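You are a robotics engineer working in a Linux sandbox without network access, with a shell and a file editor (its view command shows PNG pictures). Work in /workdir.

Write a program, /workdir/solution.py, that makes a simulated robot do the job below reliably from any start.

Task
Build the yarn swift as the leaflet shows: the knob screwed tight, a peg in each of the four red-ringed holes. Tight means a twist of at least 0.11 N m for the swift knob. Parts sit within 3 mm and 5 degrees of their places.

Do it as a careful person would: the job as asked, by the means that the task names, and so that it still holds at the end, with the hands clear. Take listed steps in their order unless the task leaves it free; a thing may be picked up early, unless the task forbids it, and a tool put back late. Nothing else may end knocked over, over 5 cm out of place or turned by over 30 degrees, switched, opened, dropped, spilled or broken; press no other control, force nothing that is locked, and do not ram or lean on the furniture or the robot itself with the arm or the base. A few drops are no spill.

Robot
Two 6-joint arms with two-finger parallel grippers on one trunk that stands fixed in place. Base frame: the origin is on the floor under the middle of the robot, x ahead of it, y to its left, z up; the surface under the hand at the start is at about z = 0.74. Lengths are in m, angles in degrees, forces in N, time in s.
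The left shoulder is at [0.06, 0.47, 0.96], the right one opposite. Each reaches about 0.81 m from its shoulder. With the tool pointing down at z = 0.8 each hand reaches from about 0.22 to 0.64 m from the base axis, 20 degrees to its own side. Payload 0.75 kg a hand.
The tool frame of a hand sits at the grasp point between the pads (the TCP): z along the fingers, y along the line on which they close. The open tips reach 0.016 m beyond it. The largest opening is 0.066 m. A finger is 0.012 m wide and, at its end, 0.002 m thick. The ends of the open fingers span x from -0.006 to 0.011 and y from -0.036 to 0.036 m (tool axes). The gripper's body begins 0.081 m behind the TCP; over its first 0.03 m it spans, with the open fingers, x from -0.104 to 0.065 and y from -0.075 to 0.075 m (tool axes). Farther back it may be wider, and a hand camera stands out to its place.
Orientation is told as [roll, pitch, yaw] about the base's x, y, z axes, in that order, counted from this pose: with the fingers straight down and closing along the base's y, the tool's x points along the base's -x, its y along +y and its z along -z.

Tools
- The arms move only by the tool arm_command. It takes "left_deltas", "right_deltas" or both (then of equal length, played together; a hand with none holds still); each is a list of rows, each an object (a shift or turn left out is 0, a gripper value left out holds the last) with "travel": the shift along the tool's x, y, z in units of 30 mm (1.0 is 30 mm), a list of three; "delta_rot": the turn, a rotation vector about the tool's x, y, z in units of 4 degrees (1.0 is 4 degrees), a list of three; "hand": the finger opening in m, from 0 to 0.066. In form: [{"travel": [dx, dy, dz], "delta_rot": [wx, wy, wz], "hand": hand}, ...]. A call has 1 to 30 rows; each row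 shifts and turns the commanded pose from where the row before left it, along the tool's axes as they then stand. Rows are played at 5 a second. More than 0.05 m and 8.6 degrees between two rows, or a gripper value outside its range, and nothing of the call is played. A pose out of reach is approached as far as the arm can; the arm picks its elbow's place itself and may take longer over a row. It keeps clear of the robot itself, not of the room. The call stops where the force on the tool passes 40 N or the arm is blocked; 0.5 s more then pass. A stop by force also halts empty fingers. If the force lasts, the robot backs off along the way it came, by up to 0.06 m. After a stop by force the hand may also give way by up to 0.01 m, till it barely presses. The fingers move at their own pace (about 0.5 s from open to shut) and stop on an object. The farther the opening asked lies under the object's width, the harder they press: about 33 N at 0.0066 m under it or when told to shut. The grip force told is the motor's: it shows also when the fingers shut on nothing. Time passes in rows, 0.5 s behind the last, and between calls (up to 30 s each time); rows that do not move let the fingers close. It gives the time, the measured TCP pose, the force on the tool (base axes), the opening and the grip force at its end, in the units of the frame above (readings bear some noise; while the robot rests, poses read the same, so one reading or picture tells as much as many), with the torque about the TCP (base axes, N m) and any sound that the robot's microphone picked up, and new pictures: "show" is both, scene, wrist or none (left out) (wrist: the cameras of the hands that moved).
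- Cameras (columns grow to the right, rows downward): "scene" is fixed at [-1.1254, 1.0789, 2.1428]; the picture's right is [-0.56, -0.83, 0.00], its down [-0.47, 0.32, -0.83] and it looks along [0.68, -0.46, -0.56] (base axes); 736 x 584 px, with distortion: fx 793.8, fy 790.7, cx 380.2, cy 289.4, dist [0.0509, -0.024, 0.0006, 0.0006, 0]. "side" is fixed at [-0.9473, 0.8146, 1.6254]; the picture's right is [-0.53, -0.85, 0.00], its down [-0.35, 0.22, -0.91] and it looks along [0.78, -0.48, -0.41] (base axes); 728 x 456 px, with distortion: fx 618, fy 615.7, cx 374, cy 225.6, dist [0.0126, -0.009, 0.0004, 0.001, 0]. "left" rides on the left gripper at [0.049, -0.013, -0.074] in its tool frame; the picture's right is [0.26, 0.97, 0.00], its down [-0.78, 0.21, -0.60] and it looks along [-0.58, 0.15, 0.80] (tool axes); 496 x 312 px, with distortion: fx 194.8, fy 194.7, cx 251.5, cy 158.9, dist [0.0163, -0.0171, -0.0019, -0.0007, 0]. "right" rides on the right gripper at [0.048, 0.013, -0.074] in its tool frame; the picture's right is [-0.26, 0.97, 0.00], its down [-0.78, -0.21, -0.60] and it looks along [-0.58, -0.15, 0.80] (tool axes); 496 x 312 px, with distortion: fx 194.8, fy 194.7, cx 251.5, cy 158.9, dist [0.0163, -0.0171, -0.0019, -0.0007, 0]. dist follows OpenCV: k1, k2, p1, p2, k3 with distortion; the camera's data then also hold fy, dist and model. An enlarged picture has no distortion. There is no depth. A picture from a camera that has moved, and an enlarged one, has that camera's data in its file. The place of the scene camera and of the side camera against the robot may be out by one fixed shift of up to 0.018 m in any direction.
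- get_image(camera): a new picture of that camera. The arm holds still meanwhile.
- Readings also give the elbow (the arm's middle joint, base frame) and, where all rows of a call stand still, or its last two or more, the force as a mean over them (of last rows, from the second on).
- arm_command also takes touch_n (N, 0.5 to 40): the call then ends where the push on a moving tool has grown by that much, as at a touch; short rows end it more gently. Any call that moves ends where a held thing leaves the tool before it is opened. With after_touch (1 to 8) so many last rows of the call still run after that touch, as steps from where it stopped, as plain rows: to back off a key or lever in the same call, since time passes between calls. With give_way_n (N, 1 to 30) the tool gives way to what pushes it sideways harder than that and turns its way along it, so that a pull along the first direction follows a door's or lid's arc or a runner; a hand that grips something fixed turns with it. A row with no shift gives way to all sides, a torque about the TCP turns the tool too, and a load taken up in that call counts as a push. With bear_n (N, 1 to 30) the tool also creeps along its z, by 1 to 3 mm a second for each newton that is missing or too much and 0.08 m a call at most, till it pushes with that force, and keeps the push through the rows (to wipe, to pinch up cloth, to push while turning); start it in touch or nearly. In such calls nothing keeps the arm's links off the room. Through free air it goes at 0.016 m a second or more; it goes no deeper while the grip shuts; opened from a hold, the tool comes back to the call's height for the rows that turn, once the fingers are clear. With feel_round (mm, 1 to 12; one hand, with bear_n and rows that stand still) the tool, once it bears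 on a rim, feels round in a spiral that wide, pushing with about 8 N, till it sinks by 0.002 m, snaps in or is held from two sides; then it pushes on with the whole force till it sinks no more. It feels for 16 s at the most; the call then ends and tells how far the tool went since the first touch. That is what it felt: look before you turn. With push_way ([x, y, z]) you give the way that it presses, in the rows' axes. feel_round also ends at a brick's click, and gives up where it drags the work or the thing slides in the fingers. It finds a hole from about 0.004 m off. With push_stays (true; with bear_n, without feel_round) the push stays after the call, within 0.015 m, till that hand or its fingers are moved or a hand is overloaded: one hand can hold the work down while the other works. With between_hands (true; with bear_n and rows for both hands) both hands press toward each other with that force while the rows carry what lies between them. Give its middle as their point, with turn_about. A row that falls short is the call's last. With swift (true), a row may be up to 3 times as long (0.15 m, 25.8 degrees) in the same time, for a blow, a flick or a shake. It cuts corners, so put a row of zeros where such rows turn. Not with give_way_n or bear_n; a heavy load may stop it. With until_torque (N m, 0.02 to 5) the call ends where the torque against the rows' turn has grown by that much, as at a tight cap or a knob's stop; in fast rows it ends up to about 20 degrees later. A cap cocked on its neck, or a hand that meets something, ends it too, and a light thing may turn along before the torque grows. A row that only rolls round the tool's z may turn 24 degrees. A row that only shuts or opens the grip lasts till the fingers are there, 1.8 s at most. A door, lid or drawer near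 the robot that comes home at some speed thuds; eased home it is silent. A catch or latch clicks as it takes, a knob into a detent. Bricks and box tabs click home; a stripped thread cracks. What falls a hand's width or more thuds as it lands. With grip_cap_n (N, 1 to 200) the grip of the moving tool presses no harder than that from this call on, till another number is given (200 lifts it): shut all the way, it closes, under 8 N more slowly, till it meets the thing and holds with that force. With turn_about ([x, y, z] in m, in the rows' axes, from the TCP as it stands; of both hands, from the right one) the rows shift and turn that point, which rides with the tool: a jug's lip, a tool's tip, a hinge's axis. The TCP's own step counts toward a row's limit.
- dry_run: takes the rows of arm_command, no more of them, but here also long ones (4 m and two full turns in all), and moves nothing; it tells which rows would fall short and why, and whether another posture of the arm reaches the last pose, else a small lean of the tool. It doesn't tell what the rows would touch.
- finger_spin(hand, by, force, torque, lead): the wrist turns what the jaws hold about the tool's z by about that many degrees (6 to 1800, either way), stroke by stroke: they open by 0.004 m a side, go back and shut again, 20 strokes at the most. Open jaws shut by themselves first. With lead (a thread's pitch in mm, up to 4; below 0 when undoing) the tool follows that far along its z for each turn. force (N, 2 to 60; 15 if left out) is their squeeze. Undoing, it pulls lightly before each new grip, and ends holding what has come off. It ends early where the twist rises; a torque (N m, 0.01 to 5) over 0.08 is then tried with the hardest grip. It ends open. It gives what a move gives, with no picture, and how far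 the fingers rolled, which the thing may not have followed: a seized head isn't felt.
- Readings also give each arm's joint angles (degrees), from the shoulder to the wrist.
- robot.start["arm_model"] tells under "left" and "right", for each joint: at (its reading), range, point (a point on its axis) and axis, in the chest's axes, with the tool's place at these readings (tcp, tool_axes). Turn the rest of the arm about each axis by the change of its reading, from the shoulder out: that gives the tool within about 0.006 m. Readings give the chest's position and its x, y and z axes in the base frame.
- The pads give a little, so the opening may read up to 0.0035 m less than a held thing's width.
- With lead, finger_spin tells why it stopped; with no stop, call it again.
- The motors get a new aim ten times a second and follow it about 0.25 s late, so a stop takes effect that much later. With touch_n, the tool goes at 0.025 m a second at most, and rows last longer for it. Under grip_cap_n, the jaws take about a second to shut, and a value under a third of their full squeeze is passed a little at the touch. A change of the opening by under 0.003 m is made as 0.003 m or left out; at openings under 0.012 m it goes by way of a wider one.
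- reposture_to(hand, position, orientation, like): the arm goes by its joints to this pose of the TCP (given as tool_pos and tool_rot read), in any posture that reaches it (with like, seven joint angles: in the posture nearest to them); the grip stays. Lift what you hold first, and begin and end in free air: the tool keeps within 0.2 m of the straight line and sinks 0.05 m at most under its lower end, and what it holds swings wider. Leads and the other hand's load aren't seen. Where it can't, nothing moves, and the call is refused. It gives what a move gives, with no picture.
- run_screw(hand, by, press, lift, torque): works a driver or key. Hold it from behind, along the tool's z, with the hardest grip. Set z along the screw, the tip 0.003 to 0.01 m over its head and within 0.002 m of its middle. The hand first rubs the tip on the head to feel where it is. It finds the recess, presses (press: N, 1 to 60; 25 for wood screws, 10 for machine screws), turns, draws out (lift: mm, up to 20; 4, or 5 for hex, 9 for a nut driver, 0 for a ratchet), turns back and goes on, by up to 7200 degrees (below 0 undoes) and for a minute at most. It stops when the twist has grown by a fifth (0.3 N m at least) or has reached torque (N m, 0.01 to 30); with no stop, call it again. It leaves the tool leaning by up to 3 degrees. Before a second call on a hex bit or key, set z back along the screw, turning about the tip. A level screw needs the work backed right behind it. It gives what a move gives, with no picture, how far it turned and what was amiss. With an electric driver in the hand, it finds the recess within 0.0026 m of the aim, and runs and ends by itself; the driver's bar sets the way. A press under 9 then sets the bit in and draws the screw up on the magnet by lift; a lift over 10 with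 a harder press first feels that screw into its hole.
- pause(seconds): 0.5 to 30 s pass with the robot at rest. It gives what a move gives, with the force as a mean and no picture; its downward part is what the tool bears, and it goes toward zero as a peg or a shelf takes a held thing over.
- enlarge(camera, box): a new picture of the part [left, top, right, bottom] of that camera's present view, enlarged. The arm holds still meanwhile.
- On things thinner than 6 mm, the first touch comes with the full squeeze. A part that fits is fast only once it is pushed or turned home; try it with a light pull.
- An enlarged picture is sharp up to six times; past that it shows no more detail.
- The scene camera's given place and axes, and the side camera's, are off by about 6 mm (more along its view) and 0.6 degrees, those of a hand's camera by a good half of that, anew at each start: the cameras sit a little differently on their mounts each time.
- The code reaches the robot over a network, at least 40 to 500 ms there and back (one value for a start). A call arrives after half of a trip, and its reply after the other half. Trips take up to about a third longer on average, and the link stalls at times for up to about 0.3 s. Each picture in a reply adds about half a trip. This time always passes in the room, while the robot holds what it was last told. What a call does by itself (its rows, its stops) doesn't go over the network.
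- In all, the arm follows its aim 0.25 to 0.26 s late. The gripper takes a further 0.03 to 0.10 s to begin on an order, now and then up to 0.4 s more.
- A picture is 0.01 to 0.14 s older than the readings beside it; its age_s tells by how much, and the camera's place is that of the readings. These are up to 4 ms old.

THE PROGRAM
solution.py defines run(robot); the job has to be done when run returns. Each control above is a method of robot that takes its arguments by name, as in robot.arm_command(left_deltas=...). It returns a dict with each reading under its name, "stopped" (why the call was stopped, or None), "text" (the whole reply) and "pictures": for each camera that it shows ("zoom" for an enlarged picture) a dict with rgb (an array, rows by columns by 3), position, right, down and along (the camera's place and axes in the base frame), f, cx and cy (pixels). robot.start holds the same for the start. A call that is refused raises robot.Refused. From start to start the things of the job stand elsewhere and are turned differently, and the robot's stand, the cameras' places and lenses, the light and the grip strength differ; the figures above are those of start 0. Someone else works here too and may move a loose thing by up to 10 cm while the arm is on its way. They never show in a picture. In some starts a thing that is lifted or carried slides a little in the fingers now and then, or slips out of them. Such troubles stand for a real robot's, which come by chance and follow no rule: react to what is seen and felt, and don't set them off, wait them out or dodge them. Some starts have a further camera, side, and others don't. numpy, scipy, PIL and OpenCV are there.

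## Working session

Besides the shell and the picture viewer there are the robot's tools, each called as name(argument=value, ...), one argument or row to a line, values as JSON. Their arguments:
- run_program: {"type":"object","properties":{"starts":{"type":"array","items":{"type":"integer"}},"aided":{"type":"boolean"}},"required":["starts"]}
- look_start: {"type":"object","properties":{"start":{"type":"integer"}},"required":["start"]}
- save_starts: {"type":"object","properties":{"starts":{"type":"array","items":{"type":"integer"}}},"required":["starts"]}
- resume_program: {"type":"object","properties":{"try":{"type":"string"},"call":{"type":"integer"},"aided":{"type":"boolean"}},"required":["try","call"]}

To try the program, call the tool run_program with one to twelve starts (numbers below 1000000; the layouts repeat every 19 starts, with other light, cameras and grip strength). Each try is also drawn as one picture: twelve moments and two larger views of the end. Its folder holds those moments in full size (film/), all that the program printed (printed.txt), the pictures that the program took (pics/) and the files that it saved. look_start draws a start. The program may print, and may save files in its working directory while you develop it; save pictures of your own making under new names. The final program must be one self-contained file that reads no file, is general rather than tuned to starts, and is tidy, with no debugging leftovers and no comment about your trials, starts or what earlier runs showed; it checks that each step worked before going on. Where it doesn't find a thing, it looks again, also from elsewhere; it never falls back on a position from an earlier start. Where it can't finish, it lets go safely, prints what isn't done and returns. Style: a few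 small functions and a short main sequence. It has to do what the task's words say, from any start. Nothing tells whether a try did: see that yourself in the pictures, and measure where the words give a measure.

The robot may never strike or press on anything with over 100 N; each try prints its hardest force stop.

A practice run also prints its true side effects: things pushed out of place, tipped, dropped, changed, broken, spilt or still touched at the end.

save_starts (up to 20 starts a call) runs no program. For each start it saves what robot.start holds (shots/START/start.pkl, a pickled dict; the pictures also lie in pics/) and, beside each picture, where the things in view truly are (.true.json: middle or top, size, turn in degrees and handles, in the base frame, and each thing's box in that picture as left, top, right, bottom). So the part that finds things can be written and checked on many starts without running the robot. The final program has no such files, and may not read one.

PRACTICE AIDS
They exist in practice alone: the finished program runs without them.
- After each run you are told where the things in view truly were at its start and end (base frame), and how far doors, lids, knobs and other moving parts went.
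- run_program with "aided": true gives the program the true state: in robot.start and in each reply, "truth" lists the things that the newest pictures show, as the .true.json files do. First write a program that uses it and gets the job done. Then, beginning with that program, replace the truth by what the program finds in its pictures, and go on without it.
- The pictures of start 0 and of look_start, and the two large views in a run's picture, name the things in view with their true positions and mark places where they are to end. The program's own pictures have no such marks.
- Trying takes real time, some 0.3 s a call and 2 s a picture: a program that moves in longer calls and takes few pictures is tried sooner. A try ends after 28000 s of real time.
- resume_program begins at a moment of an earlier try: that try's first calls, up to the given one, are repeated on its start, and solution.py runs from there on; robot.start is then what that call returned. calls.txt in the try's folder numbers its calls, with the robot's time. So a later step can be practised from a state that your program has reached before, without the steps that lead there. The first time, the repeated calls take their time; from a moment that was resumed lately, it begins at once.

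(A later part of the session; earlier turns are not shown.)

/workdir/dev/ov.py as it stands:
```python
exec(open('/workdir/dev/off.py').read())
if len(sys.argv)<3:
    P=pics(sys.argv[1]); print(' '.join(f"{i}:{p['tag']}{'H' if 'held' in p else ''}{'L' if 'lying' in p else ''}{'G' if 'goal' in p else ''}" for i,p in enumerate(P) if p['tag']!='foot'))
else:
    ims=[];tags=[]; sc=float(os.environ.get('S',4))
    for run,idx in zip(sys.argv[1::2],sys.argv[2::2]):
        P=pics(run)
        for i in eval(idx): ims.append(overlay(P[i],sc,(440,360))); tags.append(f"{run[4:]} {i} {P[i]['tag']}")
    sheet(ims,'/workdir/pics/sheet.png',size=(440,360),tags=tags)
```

run_program(
  starts=[98,93,97,99,100,101,102,103,104,105,106,107],
)

```text
start 98: the program ran to its end; ended at 1634 s after 1015 calls; force stops 0; side effects: none; picture: runs/053_start98/film.png
truly, at the start (base frame, m): swift foot middle [0.477, 0.052, 0.775], turned 68.0 degrees; bearing collar middle [0.489, -0.165, 0.75], turned 176.0 degrees; pale swift arm middle [0.533, 0.367, 0.754], turned 1.0 degrees; dark swift arm middle [0.532, 0.433, 0.754], turned 1.0 degrees; yarn peg middle [0.366, -0.358, 0.803], turned -85.0 degrees; yarn peg middle [0.426, -0.353, 0.803], turned -85.0 degrees; yarn peg middle [0.486, -0.348, 0.803], turned -85.0 degrees; yarn peg middle [0.545, -0.343, 0.803], turned -85.0 degrees; swift knob middle [0.463, -0.288, 0.757], turned -100.0 degrees; peg tray middle [0.453, -0.316, 0.752], turned -85.0 degrees
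truly, at the end (base frame, m): swift foot middle [0.422, -0.029, 0.775], turned -14.0 degrees; bearing collar middle [0.422, -0.028, 0.772], turned -148.0 degrees; pale swift arm middle [0.422, -0.029, 0.79], turned -15.0 degrees; dark swift arm middle [0.422, -0.029, 0.79], turned -105.0 degrees; yarn peg middle [0.567, -0.068, 0.837], turned 17.0 degrees; yarn peg middle [0.461, 0.116, 0.837], turned 108.0 degrees; yarn peg middle [0.277, 0.011, 0.837], turned -161.0 degrees; yarn peg middle [0.382, -0.173, 0.837], turned -94.0 degrees; swift knob middle [0.422, -0.029, 0.811], turned -36.0 degrees; pink napkin middle [0.405, 0.781, 0.76], its own corners [[0.402, 0.769, 0.74], [0.391, 0.727, 0.741], [0.465, 0.724, 0.741], [0.428, 0.856, 0.741]], 20% lying open; peg tray middle [0.458, -0.316, 0.752], turned -85.0 degrees; long tray middle [0.533, 0.401, 0.745], turned -89.0 degrees; yellow napkin middle [0.595, 0.738, 0.754], its own corners [[0.655, 0.829, 0.752], [0.606, 0.774, 0.741], [0.524, 0.628, 0.742], [0.568, 0.803, 0.741]], 29% lying open
Trouble: the knob is not where it was.

start 93: the program ran to its end; ended at 1966 s after 998 calls; force stops 0; side effects: none; picture: runs/053_start93/film.png
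truly, at the start (base frame, m): swift foot middle [0.467, -0.003, 0.775], turned 86.0 degrees; bearing collar middle [0.446, -0.324, 0.756], turned 29.0 degrees; pale swift arm middle [0.497, 0.376, 0.754], turned 10.0 degrees; dark swift arm middle [0.486, 0.441, 0.754], turned 10.0 degrees; yarn peg middle [0.33, -0.389, 0.803], turned -81.0 degrees; yarn peg middle [0.389, -0.379, 0.803], turned -81.0 degrees; yarn peg middle [0.449, -0.369, 0.803], turned -81.0 degrees; yarn peg middle [0.508, -0.359, 0.803], turned -81.0 degrees; swift knob middle [0.303, -0.317, 0.757], turned 26.0 degrees; peg tray middle [0.413, -0.339, 0.752], turned -81.0 degrees
truly, at the end (base frame, m): swift foot middle [0.416, -0.035, 0.775], turned 31.0 degrees; bearing collar middle [0.417, -0.035, 0.772], turned -45.0 degrees; pale swift arm middle [0.416, -0.034, 0.79], turned 31.0 degrees; dark swift arm middle [0.416, -0.034, 0.79], turned -59.0 degrees; yarn peg middle [0.493, -0.164, 0.837], turned -26.0 degrees; yarn peg middle [0.546, 0.042, 0.837], turned 49.0 degrees; yarn peg middle [0.34, 0.095, 0.837], turned 154.0 degrees; yarn peg middle [0.287, -0.111, 0.837], turned -138.0 degrees; swift knob middle [0.416, -0.035, 0.811], turned 41.0 degrees; peg tray middle [0.417, -0.339, 0.752], turned -80.0 degrees; long tray middle [0.492, 0.408, 0.745], turned -80.0 degrees; yellow napkin middle [0.544, 0.738, 0.754], its own corners [[0.605, 0.829, 0.752], [0.556, 0.774, 0.741], [0.474, 0.629, 0.742], [0.518, 0.803, 0.741]], 29% lying open

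start 97: the program ran to its end; ended at 1846 s after 1039 calls; force stops 0; side effects: none; picture: runs/053_start97/film.png
truly, at the start (base frame, m): swift foot middle [0.507, 0.005, 0.775], turned -70.0 degrees; bearing collar middle [0.513, -0.29, 0.75], turned 127.0 degrees; pale swift arm middle [0.589, 0.271, 0.754], turned -5.0 degrees; dark swift arm middle [0.595, 0.336, 0.754], turned -5.0 degrees; yarn peg middle [0.437, -0.479, 0.803], turned -82.0 degrees; yarn peg middle [0.496, -0.47, 0.803], turned -82.0 degrees; yarn peg middle [0.556, -0.461, 0.803], turned -82.0 degrees; yarn peg middle [0.615, -0.453, 0.803], turned -82.0 degrees; swift knob middle [0.446, -0.288, 0.751], turned -78.0 degrees; peg tray middle [0.521, -0.431, 0.752], turned -82.0 degrees; long tray middle [0.592, 0.303, 0.745], turned -95.0 degrees
truly, at the end (base frame, m): swift foot middle [0.415, -0.035, 0.775], turned -164.0 degrees; bearing collar middle [0.416, -0.035, 0.772], turned -102.0 degrees; pale swift arm middle [0.416, -0.034, 0.79], turned -73.0 degrees; dark swift arm middle [0.416, -0.034, 0.79], turned -163.0 degrees; yarn peg middle [0.46, -0.178, 0.837], turned -39.0 degrees; yarn peg middle [0.559, 0.01, 0.837], turned 51.0 degrees; yarn peg middle [0.372, 0.109, 0.837], turned 141.0 degrees; yarn peg middle [0.272, -0.078, 0.837], turned -162.0 degrees; swift knob middle [0.415, -0.035, 0.811], turned 136.0 degrees; pink napkin middle [0.455, 0.681, 0.76], its own corners [[0.452, 0.669, 0.74], [0.441, 0.627, 0.741], [0.515, 0.624, 0.741], [0.478, 0.756, 0.741]], 20% lying open; peg tray middle [0.52, -0.43, 0.752], turned -82.0 degrees; yellow napkin middle [0.645, 0.638, 0.754], its own corners [[0.705, 0.728, 0.752], [0.656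, 0.674, 0.741], [0.574, 0.528, 0.742], [0.618, 0.703, 0.741]], 29% lying open
Trouble: the knob is not where it was.

start 99: the program ran to its end; ended at 1815 s after 1106 calls; force stops 0; side effects: none; picture: runs/053_start99/film.png
truly, at the start (base frame, m): swift foot middle [0.53, 0.079, 0.775], turned 148.0 degrees; bearing collar middle [0.58, -0.159, 0.75], turned 157.0 degrees; pale swift arm middle [0.595, 0.382, 0.754], turned -1.0 degrees; dark swift arm middle [0.596, 0.448, 0.754], turned -1.0 degrees; yarn peg middle [0.425, -0.327, 0.803], turned -91.0 degrees; yarn peg middle [0.485, -0.329, 0.803], turned -91.0 degrees; yarn peg middle [0.545, -0.33, 0.803], turned -91.0 degrees; yarn peg middle [0.605, -0.331, 0.803], turned -91.0 degrees; swift knob middle [0.559, -0.239, 0.757], turned 164.0 degrees; peg tray middle [0.516, -0.294, 0.752], turned -91.0 degrees
truly, at the end (base frame, m): swift foot middle [0.427, -0.024, 0.775], turned 128.0 degrees; bearing collar middle [0.428, -0.024, 0.772], turned 7.0 degrees; pale swift arm middle [0.427, -0.024, 0.79], turned 38.0 degrees; dark swift arm middle [0.427, -0.024, 0.79], turned -51.0 degrees; yarn peg middle [0.522, -0.14, 0.837], turned -17.0 degrees; yarn peg middle [0.557, -0.496, 0.748], turned 136.0 degrees; yarn peg middle [0.546, 0.068, 0.837], turned 73.0 degrees; yarn peg middle [0.332, 0.092, 0.837], turned 131.0 degrees; swift knob middle [0.427, -0.024, 0.811], turned 113.0 degrees; pink napkin middle [0.455, 0.781, 0.76], its own corners [[0.452, 0.769, 0.74], [0.441, 0.727, 0.741], [0.515, 0.724, 0.741], [0.478, 0.856, 0.741]], 20% lying open; long tray middle [0.596, 0.415, 0.745], turned -91.0 degrees; peg tray middle [0.515, -0.294, 0.752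], turned -91.0 degrees
Trouble: the red ring is not in sight.
Trouble: no peg is left in the rack.
Trouble: no peg is left in the rack.
Trouble: no peg is left in the rack.
Trouble: no peg is left in the rack.
Trouble: no peg is left in the rack.
Trouble: no peg is left in the rack.
Not done: peg 4, last look

start 100: the program ran to its end; ended at 1788 s after 950 calls; force stops 0; side effects: none; picture: runs/053_start100/film.png
truly, at the start (base frame, m): swift foot middle [0.555, 0.07, 0.775], turned 28.0 degrees; bearing collar middle [0.571, -0.178, 0.75], turned 149.0 degrees; pale swift arm middle [0.598, 0.345, 0.754], turned 0.0 degrees; dark swift arm middle [0.598, 0.411, 0.754], turned 0.0 degrees; yarn peg middle [0.421, -0.393, 0.803], turned -82.0 degrees; yarn peg middle [0.48, -0.385, 0.803], turned -82.0 degrees; yarn peg middle [0.54, -0.377, 0.803], turned -82.0 degrees; yarn peg middle [0.599, -0.369, 0.803], turned -82.0 degrees; swift knob middle [0.479, -0.176, 0.751], turned 71.0 degrees; peg tray middle [0.505, -0.346, 0.752], turned -82.0 degrees
truly, at the end (base frame, m): swift foot middle [0.418, -0.027, 0.775], turned 46.0 degrees; bearing collar middle [0.418, -0.027, 0.772], turned -75.0 degrees; pale swift arm middle [0.418, -0.027, 0.79], turned 45.0 degrees; dark swift arm middle [0.418, -0.027, 0.79], turned -44.0 degrees; yarn peg middle [0.526, -0.13, 0.837], turned -9.0 degrees; yarn peg middle [0.523, 0.08, 0.837], turned 79.0 degrees; yarn peg middle [0.309, 0.077, 0.837], turned 171.0 degrees; yarn peg middle [0.312, -0.133, 0.837], turned -123.0 degrees; swift knob middle [0.418, -0.027, 0.811], turned 80.0 degrees; pink napkin middle [0.455, 0.781, 0.76], its own corners [[0.452, 0.769, 0.74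], [0.441, 0.727, 0.741], [0.515, 0.724, 0.741], [0.478, 0.856, 0.741]], 20% lying open; peg tray middle [0.509, -0.346, 0.752], turned -82.0 degrees; long tray middle [0.598, 0.378, 0.745], turned -90.0 degrees

start 101: the program ran to its end; ended at 1870 s after 959 calls; force stops 0; side effects: none; picture: runs/053_start101/film.png
truly, at the start (base frame, m): swift foot middle [0.515, 0.048, 0.775], turned -54.0 degrees; bearing collar middle [0.515, -0.204, 0.75], turned 86.0 degrees; pale swift arm middle [0.582, 0.36, 0.754], turned -6.0 degrees; dark swift arm middle [0.588, 0.426, 0.754], turned -6.0 degrees; yarn peg middle [0.441, -0.391, 0.803], turned -84.0 degrees; yarn peg middle [0.5, -0.385, 0.803], turned -84.0 degrees; yarn peg middle [0.56, -0.378, 0.803], turned -84.0 degrees; yarn peg middle [0.619, -0.371, 0.803], turned -84.0 degrees; swift knob middle [0.483, -0.289, 0.757], turned 35.0 degrees; peg tray middle [0.526, -0.346, 0.752], turned -84.0 degrees
truly, at the end (base frame, m): swift foot middle [0.426, -0.028, 0.775], turned -77.0 degrees; bearing collar middle [0.426, -0.028, 0.772], turned -107.0 degrees; pale swift arm middle [0.426, -0.027, 0.79], turned 13.0 degrees; dark swift arm middle [0.426, -0.027, 0.79], turned -77.0 degrees; yarn peg middle [0.46, -0.174, 0.837], turned -44.0 degrees; yarn peg middle [0.572, 0.006, 0.837], turned 46.0 degrees; yarn peg middle [0.392, 0.119, 0.837], turned 137.0 degrees; yarn peg middle [0.279, -0.061, 0.837], turned -157.0 degrees; swift knob middle [0.426, -0.028, 0.811], turned -56.0 degrees; pink napkin middle [0.455, 0.731, 0.76], its own corners [[0.452, 0.719, 0.74], [0.441, 0.677, 0.741], [0.515, 0.674, 0.741], [0.478, 0.806, 0.741]], 20% lying open; peg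 tray middle [0.524, -0.346, 0.752], turned -84.0 degrees; long tray middle [0.585, 0.393, 0.745], turned -96.0 degrees

start 102: the program ran to its end; ended at 1815 s after 1105 calls; force stops 0; side effects: none; picture: runs/053_start102/film.png
truly, at the start (base frame, m): swift foot middle [0.349, 0.111, 0.775], turned -53.0 degrees; bearing collar middle [0.394, -0.277, 0.756], turned -44.0 degrees; pale swift arm middle [0.429, 0.39, 0.754], turned 3.0 degrees; dark swift arm middle [0.425, 0.456, 0.754], turned 3.0 degrees; yarn peg middle [0.289, -0.381, 0.803], turned -84.0 degrees; yarn peg middle [0.349, -0.374, 0.803], turned -84.0 degrees; yarn peg middle [0.409, -0.367, 0.803], turned -84.0 degrees; yarn peg middle [0.468, -0.361, 0.803], turned -84.0 degrees; swift knob middle [0.321, -0.16, 0.751], turned 101.0 degrees; peg tray middle [0.375, -0.336, 0.752], turned -84.0 degrees; long tray middle [0.427, 0.423, 0.745], turned -87.0 degrees
truly, at the end (base frame, m): swift foot middle [0.41, -0.031, 0.775], turned 180.0 degrees; bearing collar middle [0.411, -0.031, 0.772], turned -3.0 degrees; pale swift arm middle [0.411, -0.03, 0.79], turned 1.0 degrees; dark swift arm middle [0.411, -0.03, 0.79], turned -90.0 degrees; yarn peg middle [0.41, -0.18, 0.837], turned -58.0 degrees; yarn peg middle [0.561, -0.028, 0.837], turned 34.0 degrees; yarn peg middle [0.411, 0.12, 0.837], turned 123.0 degrees; yarn peg middle [0.261, -0.032, 0.837], turned -168.0 degrees; swift knob middle [0.41, -0.031, 0.811], turned -43.0 degrees; long tray middle [0.428, 0.421, 0.745], turned -87.0 degrees; pink napkin middle [0.305, 0.781, 0.76], its own corners [[0.302, 0.769, 0.74], [0.291, 0.728, 0.741], [0.365, 0.724, 0.741], [0.328, 0.856,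 0.741]], 20% lying open; peg tray middle [0.378, -0.337, 0.752], turned -83.0 degrees; yellow napkin middle [0.494, 0.738, 0.754], its own corners [[0.555, 0.829, 0.752], [0.506, 0.774, 0.741], [0.424, 0.629, 0.742], [0.468, 0.803, 0.741]], 29% lying open
Trouble: the left arm stopped in row 11 (left hand): the held thing left the tool; the commanded pose is now the measured one.

start 103: the program ran to its end; ended at 2182 s after 1096 calls; force stops 0; side effects: none; picture: runs/053_start103/film.png
truly, at the start (base frame, m): swift foot middle [0.383, 0.044, 0.775], turned -79.0 degrees; bearing collar middle [0.432, -0.414, 0.756], turned -145.0 degrees; pale swift arm middle [0.495, 0.274, 0.754], turned 0.0 degrees; dark swift arm middle [0.495, 0.34, 0.754], turned 0.0 degrees; yarn peg middle [0.339, -0.483, 0.803], turned -84.0 degrees; yarn peg middle [0.399, -0.477, 0.803], turned -84.0 degrees; yarn peg middle [0.458, -0.472, 0.803], turned -84.0 degrees; yarn peg middle [0.518, -0.466, 0.803], turned -84.0 degrees; swift knob middle [0.475, -0.304, 0.751], turned -76.0 degrees; peg tray middle [0.425, -0.44, 0.752], turned -84.0 degrees; long tray middle [0.495, 0.307, 0.745], turned -90.0 degrees
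truly, at the end (base frame, m): swift foot middle [0.411, -0.035, 0.775], turned 63.0 degrees; bearing collar middle [0.412, -0.035, 0.772], turned -104.0 degrees; pale swift arm middle [0.411, -0.035, 0.79], turned 152.0 degrees; dark swift arm middle [0.411, -0.035, 0.79], turned 63.0 degrees; yarn peg middle [0.544, -0.104, 0.837], turned 6.0 degrees; yarn peg middle [0.48, 0.098, 0.837], turned 96.0 degrees; yarn peg middle [0.278, 0.035, 0.837], turned -173.0 degrees; yarn peg middle [0.342, -0.168, 0.837], turned -125.0 degrees; swift knob middle [0.411, -0.035, 0.811], turned 32.0 degrees; pink napkin middle [0.355, 0.681, 0.76], its own corners [[0.352, 0.669, 0.74], [0.341, 0.628, 0.741], [0.415, 0.624, 0.741], [0.378, 0.756, 0.741]], 20% lying open; peg tray middle [0.43, -0.44, 0.752], turned -84.0 degrees; yellow napkin middle [0.544, 0.638, 0.754], its own corners [[0.605, 0.729, 0.752], [0.556, 0.674, 0.741], [0.474, 0.529, 0.742], [0.518, 0.703, 0.741]], 29% lying open; long tray middle [0.495, 0.307, 0.745], turned -90.0 degrees

start 104: the program ran to its end; ended at 1661 s after 1018 calls; force stops 0; side effects: none; picture: runs/053_start104/film.png
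truly, at the start (base frame, m): swift foot middle [0.532, -0.033, 0.775], turned -83.0 degrees; bearing collar middle [0.476, -0.287, 0.75], turned 37.0 degrees; pale swift arm middle [0.582, 0.282, 0.754], turned 10.0 degrees; dark swift arm middle [0.57, 0.347, 0.754], turned 10.0 degrees; yarn peg middle [0.414, -0.436, 0.803], turned -88.0 degrees; yarn peg middle [0.474, -0.434, 0.803], turned -88.0 degrees; yarn peg middle [0.534, -0.432, 0.803], turned -88.0 degrees; yarn peg middle [0.594, -0.43, 0.803], turned -88.0 degrees; swift knob middle [0.572, -0.262, 0.751], turned 175.0 degrees; peg tray middle [0.503, -0.398, 0.752], turned -88.0 degrees; long tray middle [0.576, 0.315, 0.745], turned -80.0 degrees
truly, at the end (base frame, m): swift foot middle [0.42, -0.033, 0.775], turned -82.0 degrees; bearing collar middle [0.42, -0.033, 0.772], turned -151.0 degrees; pale swift arm middle [0.42, -0.033, 0.79], turned 98.0 degrees; dark swift arm middle [0.42, -0.033, 0.79], turned 8.0 degrees; yarn peg middle [0.442, -0.181, 0.837], turned -48.0 degrees; yarn peg middle [0.568, -0.011, 0.837], turned 42.0 degrees; yarn peg middle [0.399, 0.116, 0.837], turned 135.0 degrees; yarn peg middle [0.272, -0.054, 0.837], turned 177.0 degrees; swift knob middle [0.42, -0.033, 0.811], turned -106.0 degrees; pink napkin middle [0.455, 0.681, 0.76], its own corners [[0.452, 0.669, 0.74], [0.441, 0.627, 0.741], [0.515, 0.624, 0.741], [0.478, 0.756, 0.741]], 20% lying open; peg tray middle [0.505, -0.398, 0.752], turned -88.0 degrees; yellow napkin middle [0.645, 0.638, 0.754], its own corners [[0.705, 0.728, 0.752], [0.656, 0.674, 0.741], [0.574, 0.528, 0.742], [0.618, 0.703, 0.741]], 29% lying open

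start 105: the program ran to its end; ended at 2117 s after 1210 calls; force stops 0; side effects: none; picture: runs/053_start105/film.png
truly, at the start (base frame, m): swift foot middle [0.383, 0.112, 0.775], turned 100.0 degrees; bearing collar middle [0.331, -0.275, 0.756], turned 14.0 degrees; pale swift arm middle [0.434, 0.374, 0.754], turned -8.0 degrees; dark swift arm middle [0.443, 0.439, 0.754], turned -8.0 degrees; yarn peg middle [0.274, -0.366, 0.803], turned -96.0 degrees; yarn peg middle [0.334, -0.371, 0.803], turned -96.0 degrees; yarn peg middle [0.394, -0.377, 0.803], turned -96.0 degrees; yarn peg middle [0.454, -0.383, 0.803], turned -96.0 degrees; swift knob middle [0.341, -0.184, 0.751], turned 42.0 degrees; peg tray middle [0.367, -0.34, 0.752], turned -96.0 degrees
truly, at the end (base frame, m): swift foot middle [0.425, -0.024, 0.775], turned -15.0 degrees; bearing collar middle [0.425, -0.024, 0.772], turned -127.0 degrees; pale swift arm middle [0.425, -0.024, 0.79], turned -14.0 degrees; dark swift arm middle [0.425, -0.024, 0.79], turned -104.0 degrees; yarn peg middle [0.571, -0.061, 0.837], turned 19.0 degrees; yarn peg middle [0.462, 0.122, 0.837], turned 109.0 degrees; yarn peg middle [0.28, 0.014, 0.837], turned -159.0 degrees; yarn peg middle [0.388, -0.169, 0.837], turned -117.0 degrees; swift knob middle [0.425, -0.024, 0.811], turned -22.0 degrees; peg tray middle [0.368, -0.338, 0.752], turned -95.0 degrees; long tray middle [0.438, 0.406, 0.745], turned -98.0 degrees; pink napkin middle [0.305, 0.781, 0.76], its own corners [[0.302, 0.769, 0.74], [0.291, 0.728, 0.741], [0.365, 0.724, 0.741], [0.328, 0.856, 0.741]], 20% lying open; yellow napkin middle [0.495, 0.738, 0.754], its own corners [[0.555, 0.829, 0.752],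 [0.506, 0.774, 0.741], [0.424, 0.628, 0.742], [0.468, 0.803, 0.741]], 29% lying open
Trouble: the fingers have missed.
Trouble: the left arm stopped in row 7 (left hand): the held thing left the tool; the commanded pose is now the measured one.

start 106: the program ran to its end; ended at 1610 s after 976 calls; force stops 0; side effects: none; picture: runs/053_start106/film.png
truly, at the start (base frame, m): swift foot middle [0.439, 0.066, 0.775], turned 76.0 degrees; bearing collar middle [0.335, -0.347, 0.756], turned -47.0 degrees; pale swift arm middle [0.48, 0.311, 0.754], turned 1.0 degrees; dark swift arm middle [0.478, 0.377, 0.754], turned 1.0 degrees; yarn peg middle [0.316, -0.403, 0.803], turned -99.0 degrees; yarn peg middle [0.375, -0.413, 0.803], turned -99.0 degrees; yarn peg middle [0.434, -0.423, 0.803], turned -99.0 degrees; yarn peg middle [0.494, -0.433, 0.803], turned -99.0 degrees; swift knob middle [0.324, -0.211, 0.751], turned 174.0 degrees; peg tray middle [0.411, -0.383, 0.752], turned -99.0 degrees; long tray middle [0.479, 0.344, 0.745], turned -89.0 degrees
truly, at the end (base frame, m): swift foot middle [0.42, -0.028, 0.775], turned 148.0 degrees; bearing collar middle [0.42, -0.027, 0.772], turned 65.0 degrees; pale swift arm middle [0.42, -0.027, 0.79], turned -124.0 degrees; dark swift arm middle [0.42, -0.028, 0.79], turned 147.0 degrees; yarn peg middle [0.546, -0.109, 0.837], turned 1.0 degrees; yarn peg middle [0.505, 0.096, 0.837], turned 89.0 degrees; yarn peg middle [0.294, 0.054, 0.837], turned -179.0 degrees; yarn peg middle [0.336, -0.152, 0.837], turned -135.0 degrees; swift knob middle [0.42, -0.028, 0.811], turned -87.0 degrees; pink napkin middle [0.355, 0.731, 0.76], its own corners [[0.352, 0.719, 0.74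], [0.341, 0.678, 0.741], [0.415, 0.674, 0.741], [0.378, 0.806, 0.741]], 20% lying open; peg tray middle [0.414, -0.383, 0.752], turned -99.0 degrees; long tray middle [0.479, 0.344, 0.745], turned -89.0 degrees; yellow napkin middle [0.545, 0.688, 0.754], its own corners [[0.605, 0.779, 0.752], [0.556, 0.724, 0.741], [0.474, 0.578, 0.742], [0.518, 0.753, 0.741]], 29% lying open

start 107: the program ran to its end; ended at 2048 s after 1043 calls; force stops 0; side effects: none; picture: runs/053_start107/film.png
truly, at the start (base frame, m): swift foot middle [0.424, -0.012, 0.775], turned -54.0 degrees; bearing collar middle [0.415, -0.248, 0.75], turned -120.0 degrees; pale swift arm middle [0.484, 0.352, 0.754], turned 6.0 degrees; dark swift arm middle [0.478, 0.418, 0.754], turned 6.0 degrees; yarn peg middle [0.32, -0.425, 0.803], turned -94.0 degrees; yarn peg middle [0.379, -0.429, 0.803], turned -94.0 degrees; yarn peg middle [0.439, -0.433, 0.803], turned -94.0 degrees; yarn peg middle [0.499, -0.437, 0.803], turned -94.0 degrees; swift knob middle [0.325, -0.346, 0.757], turned -66.0 degrees; peg tray middle [0.412, -0.396, 0.752], turned -94.0 degrees
truly, at the end (base frame, m): swift foot middle [0.426, -0.028, 0.775], turned -39.0 degrees; bearing collar middle [0.427, -0.027, 0.772], turned 27.0 degrees; pale swift arm middle [0.426, -0.028, 0.79], turned 49.0 degrees; dark swift arm middle [0.426, -0.027, 0.79], turned -41.0 degrees; yarn peg middle [0.539, -0.126, 0.837], turned -8.0 degrees; yarn peg middle [0.525, 0.085, 0.837], turned 83.0 degrees; yarn peg middle [0.313, 0.072, 0.837], turned 172.0 degrees; yarn peg middle [0.327, -0.141, 0.837], turned -120.0 degrees; swift knob middle [0.426, -0.028, 0.811], turned -57.0 degrees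; pink napkin middle [0.355, 0.731, 0.76], its own corners [[0.352, 0.719, 0.74], [0.341, 0.678, 0.741], [0.415, 0.674, 0.741], [0.378, 0.806, 0.741]], 20% lying open; peg tray middle [0.413, -0.395, 0.752], turned -94.0 degrees; long tray middle [0.481, 0.385, 0.745], turned -84.0 degrees; yellow napkin middle [0.545, 0.688, 0.754], its own corners [[0.605, 0.779, 0.752], [0.556, 0.724, 0.741], [0.474, 0.578, 0.742], [0.518, 0.753, 0.741]], 29% lying open
Trouble: the collar is not where it was.
Trouble: the left arm stopped in row 5 (left hand): the held thing left the tool; the commanded pose is now the measured one.
```

```bash
cd /workdir; for r in runs/053_*; do echo "== $r"; grep "FAKE\|SEAT peg\|TROUBLE" $r/log.txt | cut -c1-60 | awk '/FAKE/{printf "\n%s %s: ", $3,$4; next} /SEAT/{printf " [%s %s %s]", $5,$6,$7; next} {printf " !%s", $0}'; echo; done
```

```text
== runs/053_start100

(0.007, 0):  [[-15.47 0.32] F] [[-3.52 0.78] F]
(-0.007, 0):  [[0.71 0.7 ]] [[-1.41 0.02] F]
(0.005, 0.004):  [[-14.03 -1.25] F] [[-2.11 0.73] F]
(-0.009, -0.002):  [[-2.11 0.71] F] [[-1.41 -0.01] F]
== runs/053_start101

(0.007, 0):  [[-14.5 -1.18] F] [[-2.95 0.56] F]
(-0.007, 0):  [[-1.75 1.39] F] [[-2.16 -0.57] F]
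(0.005, 0.004):  [[-13.48 -1.32] F] [[-1.96 0.39] F]
(-0.009, -0.002):  [[0.42 1.95] F] [[-1.96 0.41] F]
== runs/053_start102
 !TROUBLE the left arm stopped in row 11 (left hand): the held
(0.007, 0):  [[-13.92 1.61] F] [[-2. 0.08] F]
(-0.007, 0):  [[-2. 0.03] F] [[-2. 0.02] F]
(0.005, 0.004):  [[-14.06 -1.54] F] [[-3. 0.09] F]
(-0.009, -0.002):  [[-2. 2.] F] [[-2. -0.] F]
== runs/053_start103

(0.007, 0):  [[-13.45 2. ]] [[-2.24 -0.04] F]
(-0.007, 0):  [[-4.05 1.22] F] [[-2.24 -0.06] F]
(0.005, 0.004):  [[-14.61 -2.2 ]] [[-2.24 -0.05] F]
(-0.009, -0.002):  [[-0.07 2.23] F] [[-2.24 -0.05] F]
== runs/053_start104

(0.007, 0):  [[-13.94 1.55] F] [[-1.97 0.35] F]
(-0.007, 0):  [[-1.98 0.25] F] [[-2.98 0.34] F]
(0.005, 0.004):  [[-12.29 -1.29] F] [[-1.98 0.26] F]
(-0.009, -0.002):  [[0.27 1.98] F] [[-2.97 0.4 ]]
== runs/053_start105
 !TROUBLE the fingers have missed 200.2 !TROUBLE the left arm stopped in row 7 (left hand): the held 
(0.007, 0):  [[-13.31 1.65] F] [[-5.08 2.48] F] [[-3.16 -0.06] F]
(-0.007, 0):  [[-3.46 0.96] F] [[-10.34 2.86] F] [[-2.22 0.3 ]]
(0.005, 0.004):  [[-11.38 -0.66] F] [[-1.27 0.63] F]
(-0.009, -0.002):  [[-0.81 2.89] F] [[-1.92 -0.54] F]
== runs/053_start106

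(0.007, 0):  [[-15.98 2.78] F] [[-2.23 -0.22] F]
(-0.007, 0):  [[-1.38 0.31] F]
(0.005, 0.004):  [[-13.29 -1.61] F] [[-2.77 0.57] F]
(-0.009, -0.002):  [[0.57 2.77] F] [[-1.38 0.3 ]]
== runs/053_start107
 !TROUBLE the collar is not where it was 174.6 !TROUBLE the left arm stopped in row 5 (left hand): the held 
(0.007, 0):  [[-15.38 2.54] F] [[-2.82 0.23] F]
(-0.007, 0):  [[-1.26 1.55] F] [[-1.41 0.15] F]
(0.005, 0.004):  [[-15.65 -1.72] F] [[-1.41 0.11] F]
(-0.009, -0.002):  [[-1.13 2.95] F] [[-0.63 0.77] F]
== runs/053_start93

(0.007, 0):  [[-14.75 0.62] F] [[-2.74 -0.71] F]
(-0.007, 0):  [[-3.09 0.64] F] [[-2.23 0.15] F]
(0.005, 0.004):  [[-11.28 -1.52] F] [[-2.73 -0.73] F]
(-0.009, -0.002):  [[0.14 2.23] F] [[-2.23 0.14] F]
== runs/053_start97
 !TROUBLE the knob is not where it was 631.5
(0.007, 0):  [[-14.03 1.64] F] [[-2.19 -0.46] F]
(-0.007, 0):  [[-0.96 0.27] F] [[-2.19 -0.45] F]
(0.005, 0.004):  [[-14.07 -2.11] F] [[-3.16 -0.12] F]
(-0.009, -0.002):  [[-1.64 1.52] F] [[-2.2 -0.4] F]
== runs/053_start98
 !TROUBLE the knob is not where it was 556.2
(0.007, 0):  [[-12.91 1.4 ]] [[-2.2 0.4] F]
(-0.007, 0):  [[-2.19 0.42] F] [[-2.2 0.42] F]
(0.005, 0.004):  [[-9.91 -1.55] F] [[-0.97 -0.24] F]
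(-0.009, -0.002):  [[-1.74 2.64] F] [[-2.19 0.45] F]
== runs/053_start99

(0.007, 0):  [[-15.55 -0.89] F] [[-2.2 0.38] F]
(-0.007, 0):  !TROUBLE the red ring is not in sight 1075.8
(0.005, 0.004):  [[-14.15 -0.33] F] [[-3.59 0.28] F]
(-0.009, -0.002):  [[0.44 2.19] F] [[-2.19 0.43] F] !TROUBLE no peg is left in the rack 1594.1 !TROUBLE no peg is left in the rack 1628.6 !TROUBLE no peg is left in the rack 1703.9 !TROUBLE no peg is left in the rack 1738.2 !TROUBLE no peg is left in the rack 1772.3 !TROUBLE no peg is left in the rack 1806.5
```

```bash
cd /workdir; python3 dev/ov.py 053_start99 | cut -c1-1500; grep -n "held peg\|SEAT peg\|FAKE\|TROUBLE\|^ring\|^== " runs/053_start99/log.txt | tail -50
```

```text
10:collar 11:collar 12:collar 13:collar 14:collar 15:collar 16:collar 17:collar 18:collar 19:collarL 20:collarL 21:collarL 22:collarL 23:collarL 24:collarH 25:collarHLG 26:collarH 27:pale armL 28:pale armL 29:pale armL 30:pale armL 31:pale armH 32:pale armHLG 33:pale armH 34:dark armL 35:dark armL 36:dark armL 37:dark armL 38:dark armL 39:dark armH 40:dark armHLG 41:dark armH 42:jointL 43:knobL 44:knobL 45:knobL 46:knobL 47:knobL 48:knobL 49:knobH 50:knobHLG 51:knobH 52:peg 1L 53:peg 1L 54:peg 1L 55:peg 1L 56:peg 1H 57:peg 1HLG 58:peg 1HL 59:peg 1HLG 60:peg 1HL 61:peg 1HL 62:peg 2L 63:peg 2L 64:peg 2L 65:peg 2L 66:peg 2H 67:peg 2HLG 68:peg 2HL 69:peg 2L 70:peg 2L 71:peg 2L 72:peg 2L 73:peg 2L 74:peg 2H 75:peg 2HLG 76:peg 2HL 77:peg 2HLG 78:peg 2HL 79:peg 2HL 80:peg 3L 81:peg 3L 82:peg 3L 83:peg 3L 84:peg 3L 85:peg 3H 86:peg 3HLG 87:peg 3HL 88:peg 3HLG 89:peg 3HL 90:peg 3HL 91:peg 4L 92:peg 4L 93:peg 4L 94:peg 4L 95:peg 4L 96:peg 4L 97:peg 4L 98:peg 4L 99:peg 4L 100:peg 4L 101:peg 4L 102:peg 4L 103:peg 4L 104:peg 4L 105:peg 4L 106:peg 4L 107:peg 4L 108:peg 4L 109:peg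 4L 110:peg 4L 111:peg 4L 112:peg 4L 113:peg 4L 114:peg 4L 115:peg 4L 116:peg 4L 117:peg 4L 118:peg 4L 119:peg 4L 120:peg 4L 121:peg 4L 122:peg 4L 123:peg 4L 124:peg 4L 125:peg 4L 126:peg 4L 127:peg 4L 128:peg 4L
544:SEAT peg 0 off [-15.55  -0.89] F 9.1 [ 291.2 -116.6  797.7] yaw 36.2 tilt [0. 0.]
548:held peg 0.7 [-0.1  -0.06  0.02] [-0.11 -0.04  0.  ] [12.6  0.2 56.6]
549:ring 0.6 [ 292.2 -119.6  797.7] yaw 36.2 tilt [0. 0.]
581:held peg 0.72 [-2.07 -0.09 -0.02] [-0.01  2.54  0.01] [14.6  0.1 56.2]
582:ring 0.36 [ 290.3 -119.5  793.3] yaw 36.3 tilt [2.  1.3]
583:SEAT peg -0.0015 off [-2.2   0.38] F 4.0 [ 293.4 -119.   797.7] yaw 36.2 tilt [0. 0.]
588:ring 0.6 [ 291.4 -120.   797.7] yaw 36.2 tilt [0. 0.]
591:== peg 2 451.5 921.2 1214
646:held peg 0.7 [-0.08 -0.13 -0.15] [ 0.01 -0.02  0.  ] [13.6 -0.1 56.6]
649:held peg 0.75 [ 0.16 -0.09 -0.01] [-0.01  0.02  0.  ] [13.5 -0.2 56.7]
650:ring 0.82 [ 292.6 -121.   797.8] yaw 38.1 tilt [0. 0.]
651:FAKE MISS (-0.007, 0)
685:held peg 0.6 [0.32 0.02 1.08] [ 0.19 -1.31  0.02] [12.9 -0.2 55.7]
686:ring 0.08 [ 285.3 -128.   802.1] yaw 38.5 tilt [-1.7 -2.1]
687:TROUBLE the red ring is not in sight 1075.8
721:ring 0.89 [ 294.7 -121.2  797.8] yaw 37.8 tilt [0. 0.]
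753:held peg 0.74 [ 0.14 -0.36 -0.19] [-0.42  0.22  0.01] [15.  -0.4 56.4]
756:held peg 0.79 [ 0.09 -0.16  0.05] [-0.18 -0.38  0.01] [14.9 -0.5 56.4]
757:ring 0.81 [ 294.7 -120.2  797.8] yaw 37.8 tilt [0. 0.]
758:FAKE MISS (0.005, 0.004)
787:held peg 0.64 [3.56 0.26 1.92] [ 0.43 -4.39 -0.03] [10.9 -0.3 55.5]
788:ring 0.42 [ 286.4 -120.8  801.9] yaw 38.0 tilt [-3.8 -3.3]
789:SEAT peg 0 off [-14.15  -0.33] F 9.1 [ 294.9 -120.5  797.7] yaw 37.8 tilt [0. 0.]
793:held peg 0.7 [ 0.08 -0.   -0.01] [-0.    0.03  0.  ] [10.8 -0.3 55.5]
794:ring 0.6 [ 292.9 -119.5  797.7] yaw 37.8 tilt [0. 0.]
828:held peg 0.64 [ 0.3  -0.08  0.  ] [-0.   -0.02  0.  ] [10.5 -0.3 55.5]
829:ring 0.55 [ 291.1 -121.1  792.1] yaw 38.1 tilt [-0.2 -0.4]
830:SEAT peg -0.0015 off [-3.59  0.28] F 1.9 [ 293.9 -119.4  797.7] yaw 37.8 tilt [0. 0.]
835:ring 0.43 [ 293.9 -119.4  797.7] yaw 37.8 tilt [0. 0.]
838:== peg 3 451.5 1297.4 1756
912:held peg 0.69 [-0.58 -0.37 -0.29] [-0.48  0.99 -0.01] [15.1 -0.4 57.2]
915:held peg 0.7 [-0.14 -0.01  0.13] [-0.25 -0.91 -0.  ] [15.2 -0.4 57.1]
916:ring 0.81 [ 292.  -119.4  797.8] yaw 37.5 tilt [0. 0.]
917:FAKE MISS (-0.009, -0.002)
948:held peg 0.72 [0.5  0.52 1.73] [ 0.68 -1.07  0.01] [14.2  0.2 55.5]
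949:ring 0.32 [ 285.5 -124.7  801. ] yaw 37.8 tilt [-0.8 -1.8]
950:SEAT peg 0 off [0.44 2.19] F 8.2 [ 292.5 -119.8  797.8] yaw 37.5 tilt [0. 0.]
954:held peg 0.71 [-0.15  0.15 -0.02] [0.08 0.27 0.02] [14.4  0.3 55.5]
955:ring 0.67 [ 292.5 -118.8  797.8] yaw 37.5 tilt [0. 0.]
986:held peg 0.74 [ 0.15 -0.25 -0.02] [-0.19 -0.22  0.03] [14.2  0.1 55.6]
987:ring 0.35 [ 289.8 -119.7  792.7] yaw 37.7 tilt [-0.6 -0.7]
988:SEAT peg -0.0015 off [-2.19  0.43] F 2.5 [ 293.5 -119.2  797.8] yaw 37.5 tilt [0. 0.]
993:ring 0.6 [ 292.5 -119.2  797.8] yaw 37.5 tilt [0. 0.]
996:== peg 4 451.5 1522.5 2111
1038:TROUBLE no peg is left in the rack 1594.1
1061:TROUBLE no peg is left in the rack 1628.6
1115:TROUBLE no peg is left in the rack 1703.9
1138:TROUBLE no peg is left in the rack 1738.2
1161:TROUBLE no peg is left in the rack 1772.3
1184:TROUBLE no peg is left in the rack 1806.5
```

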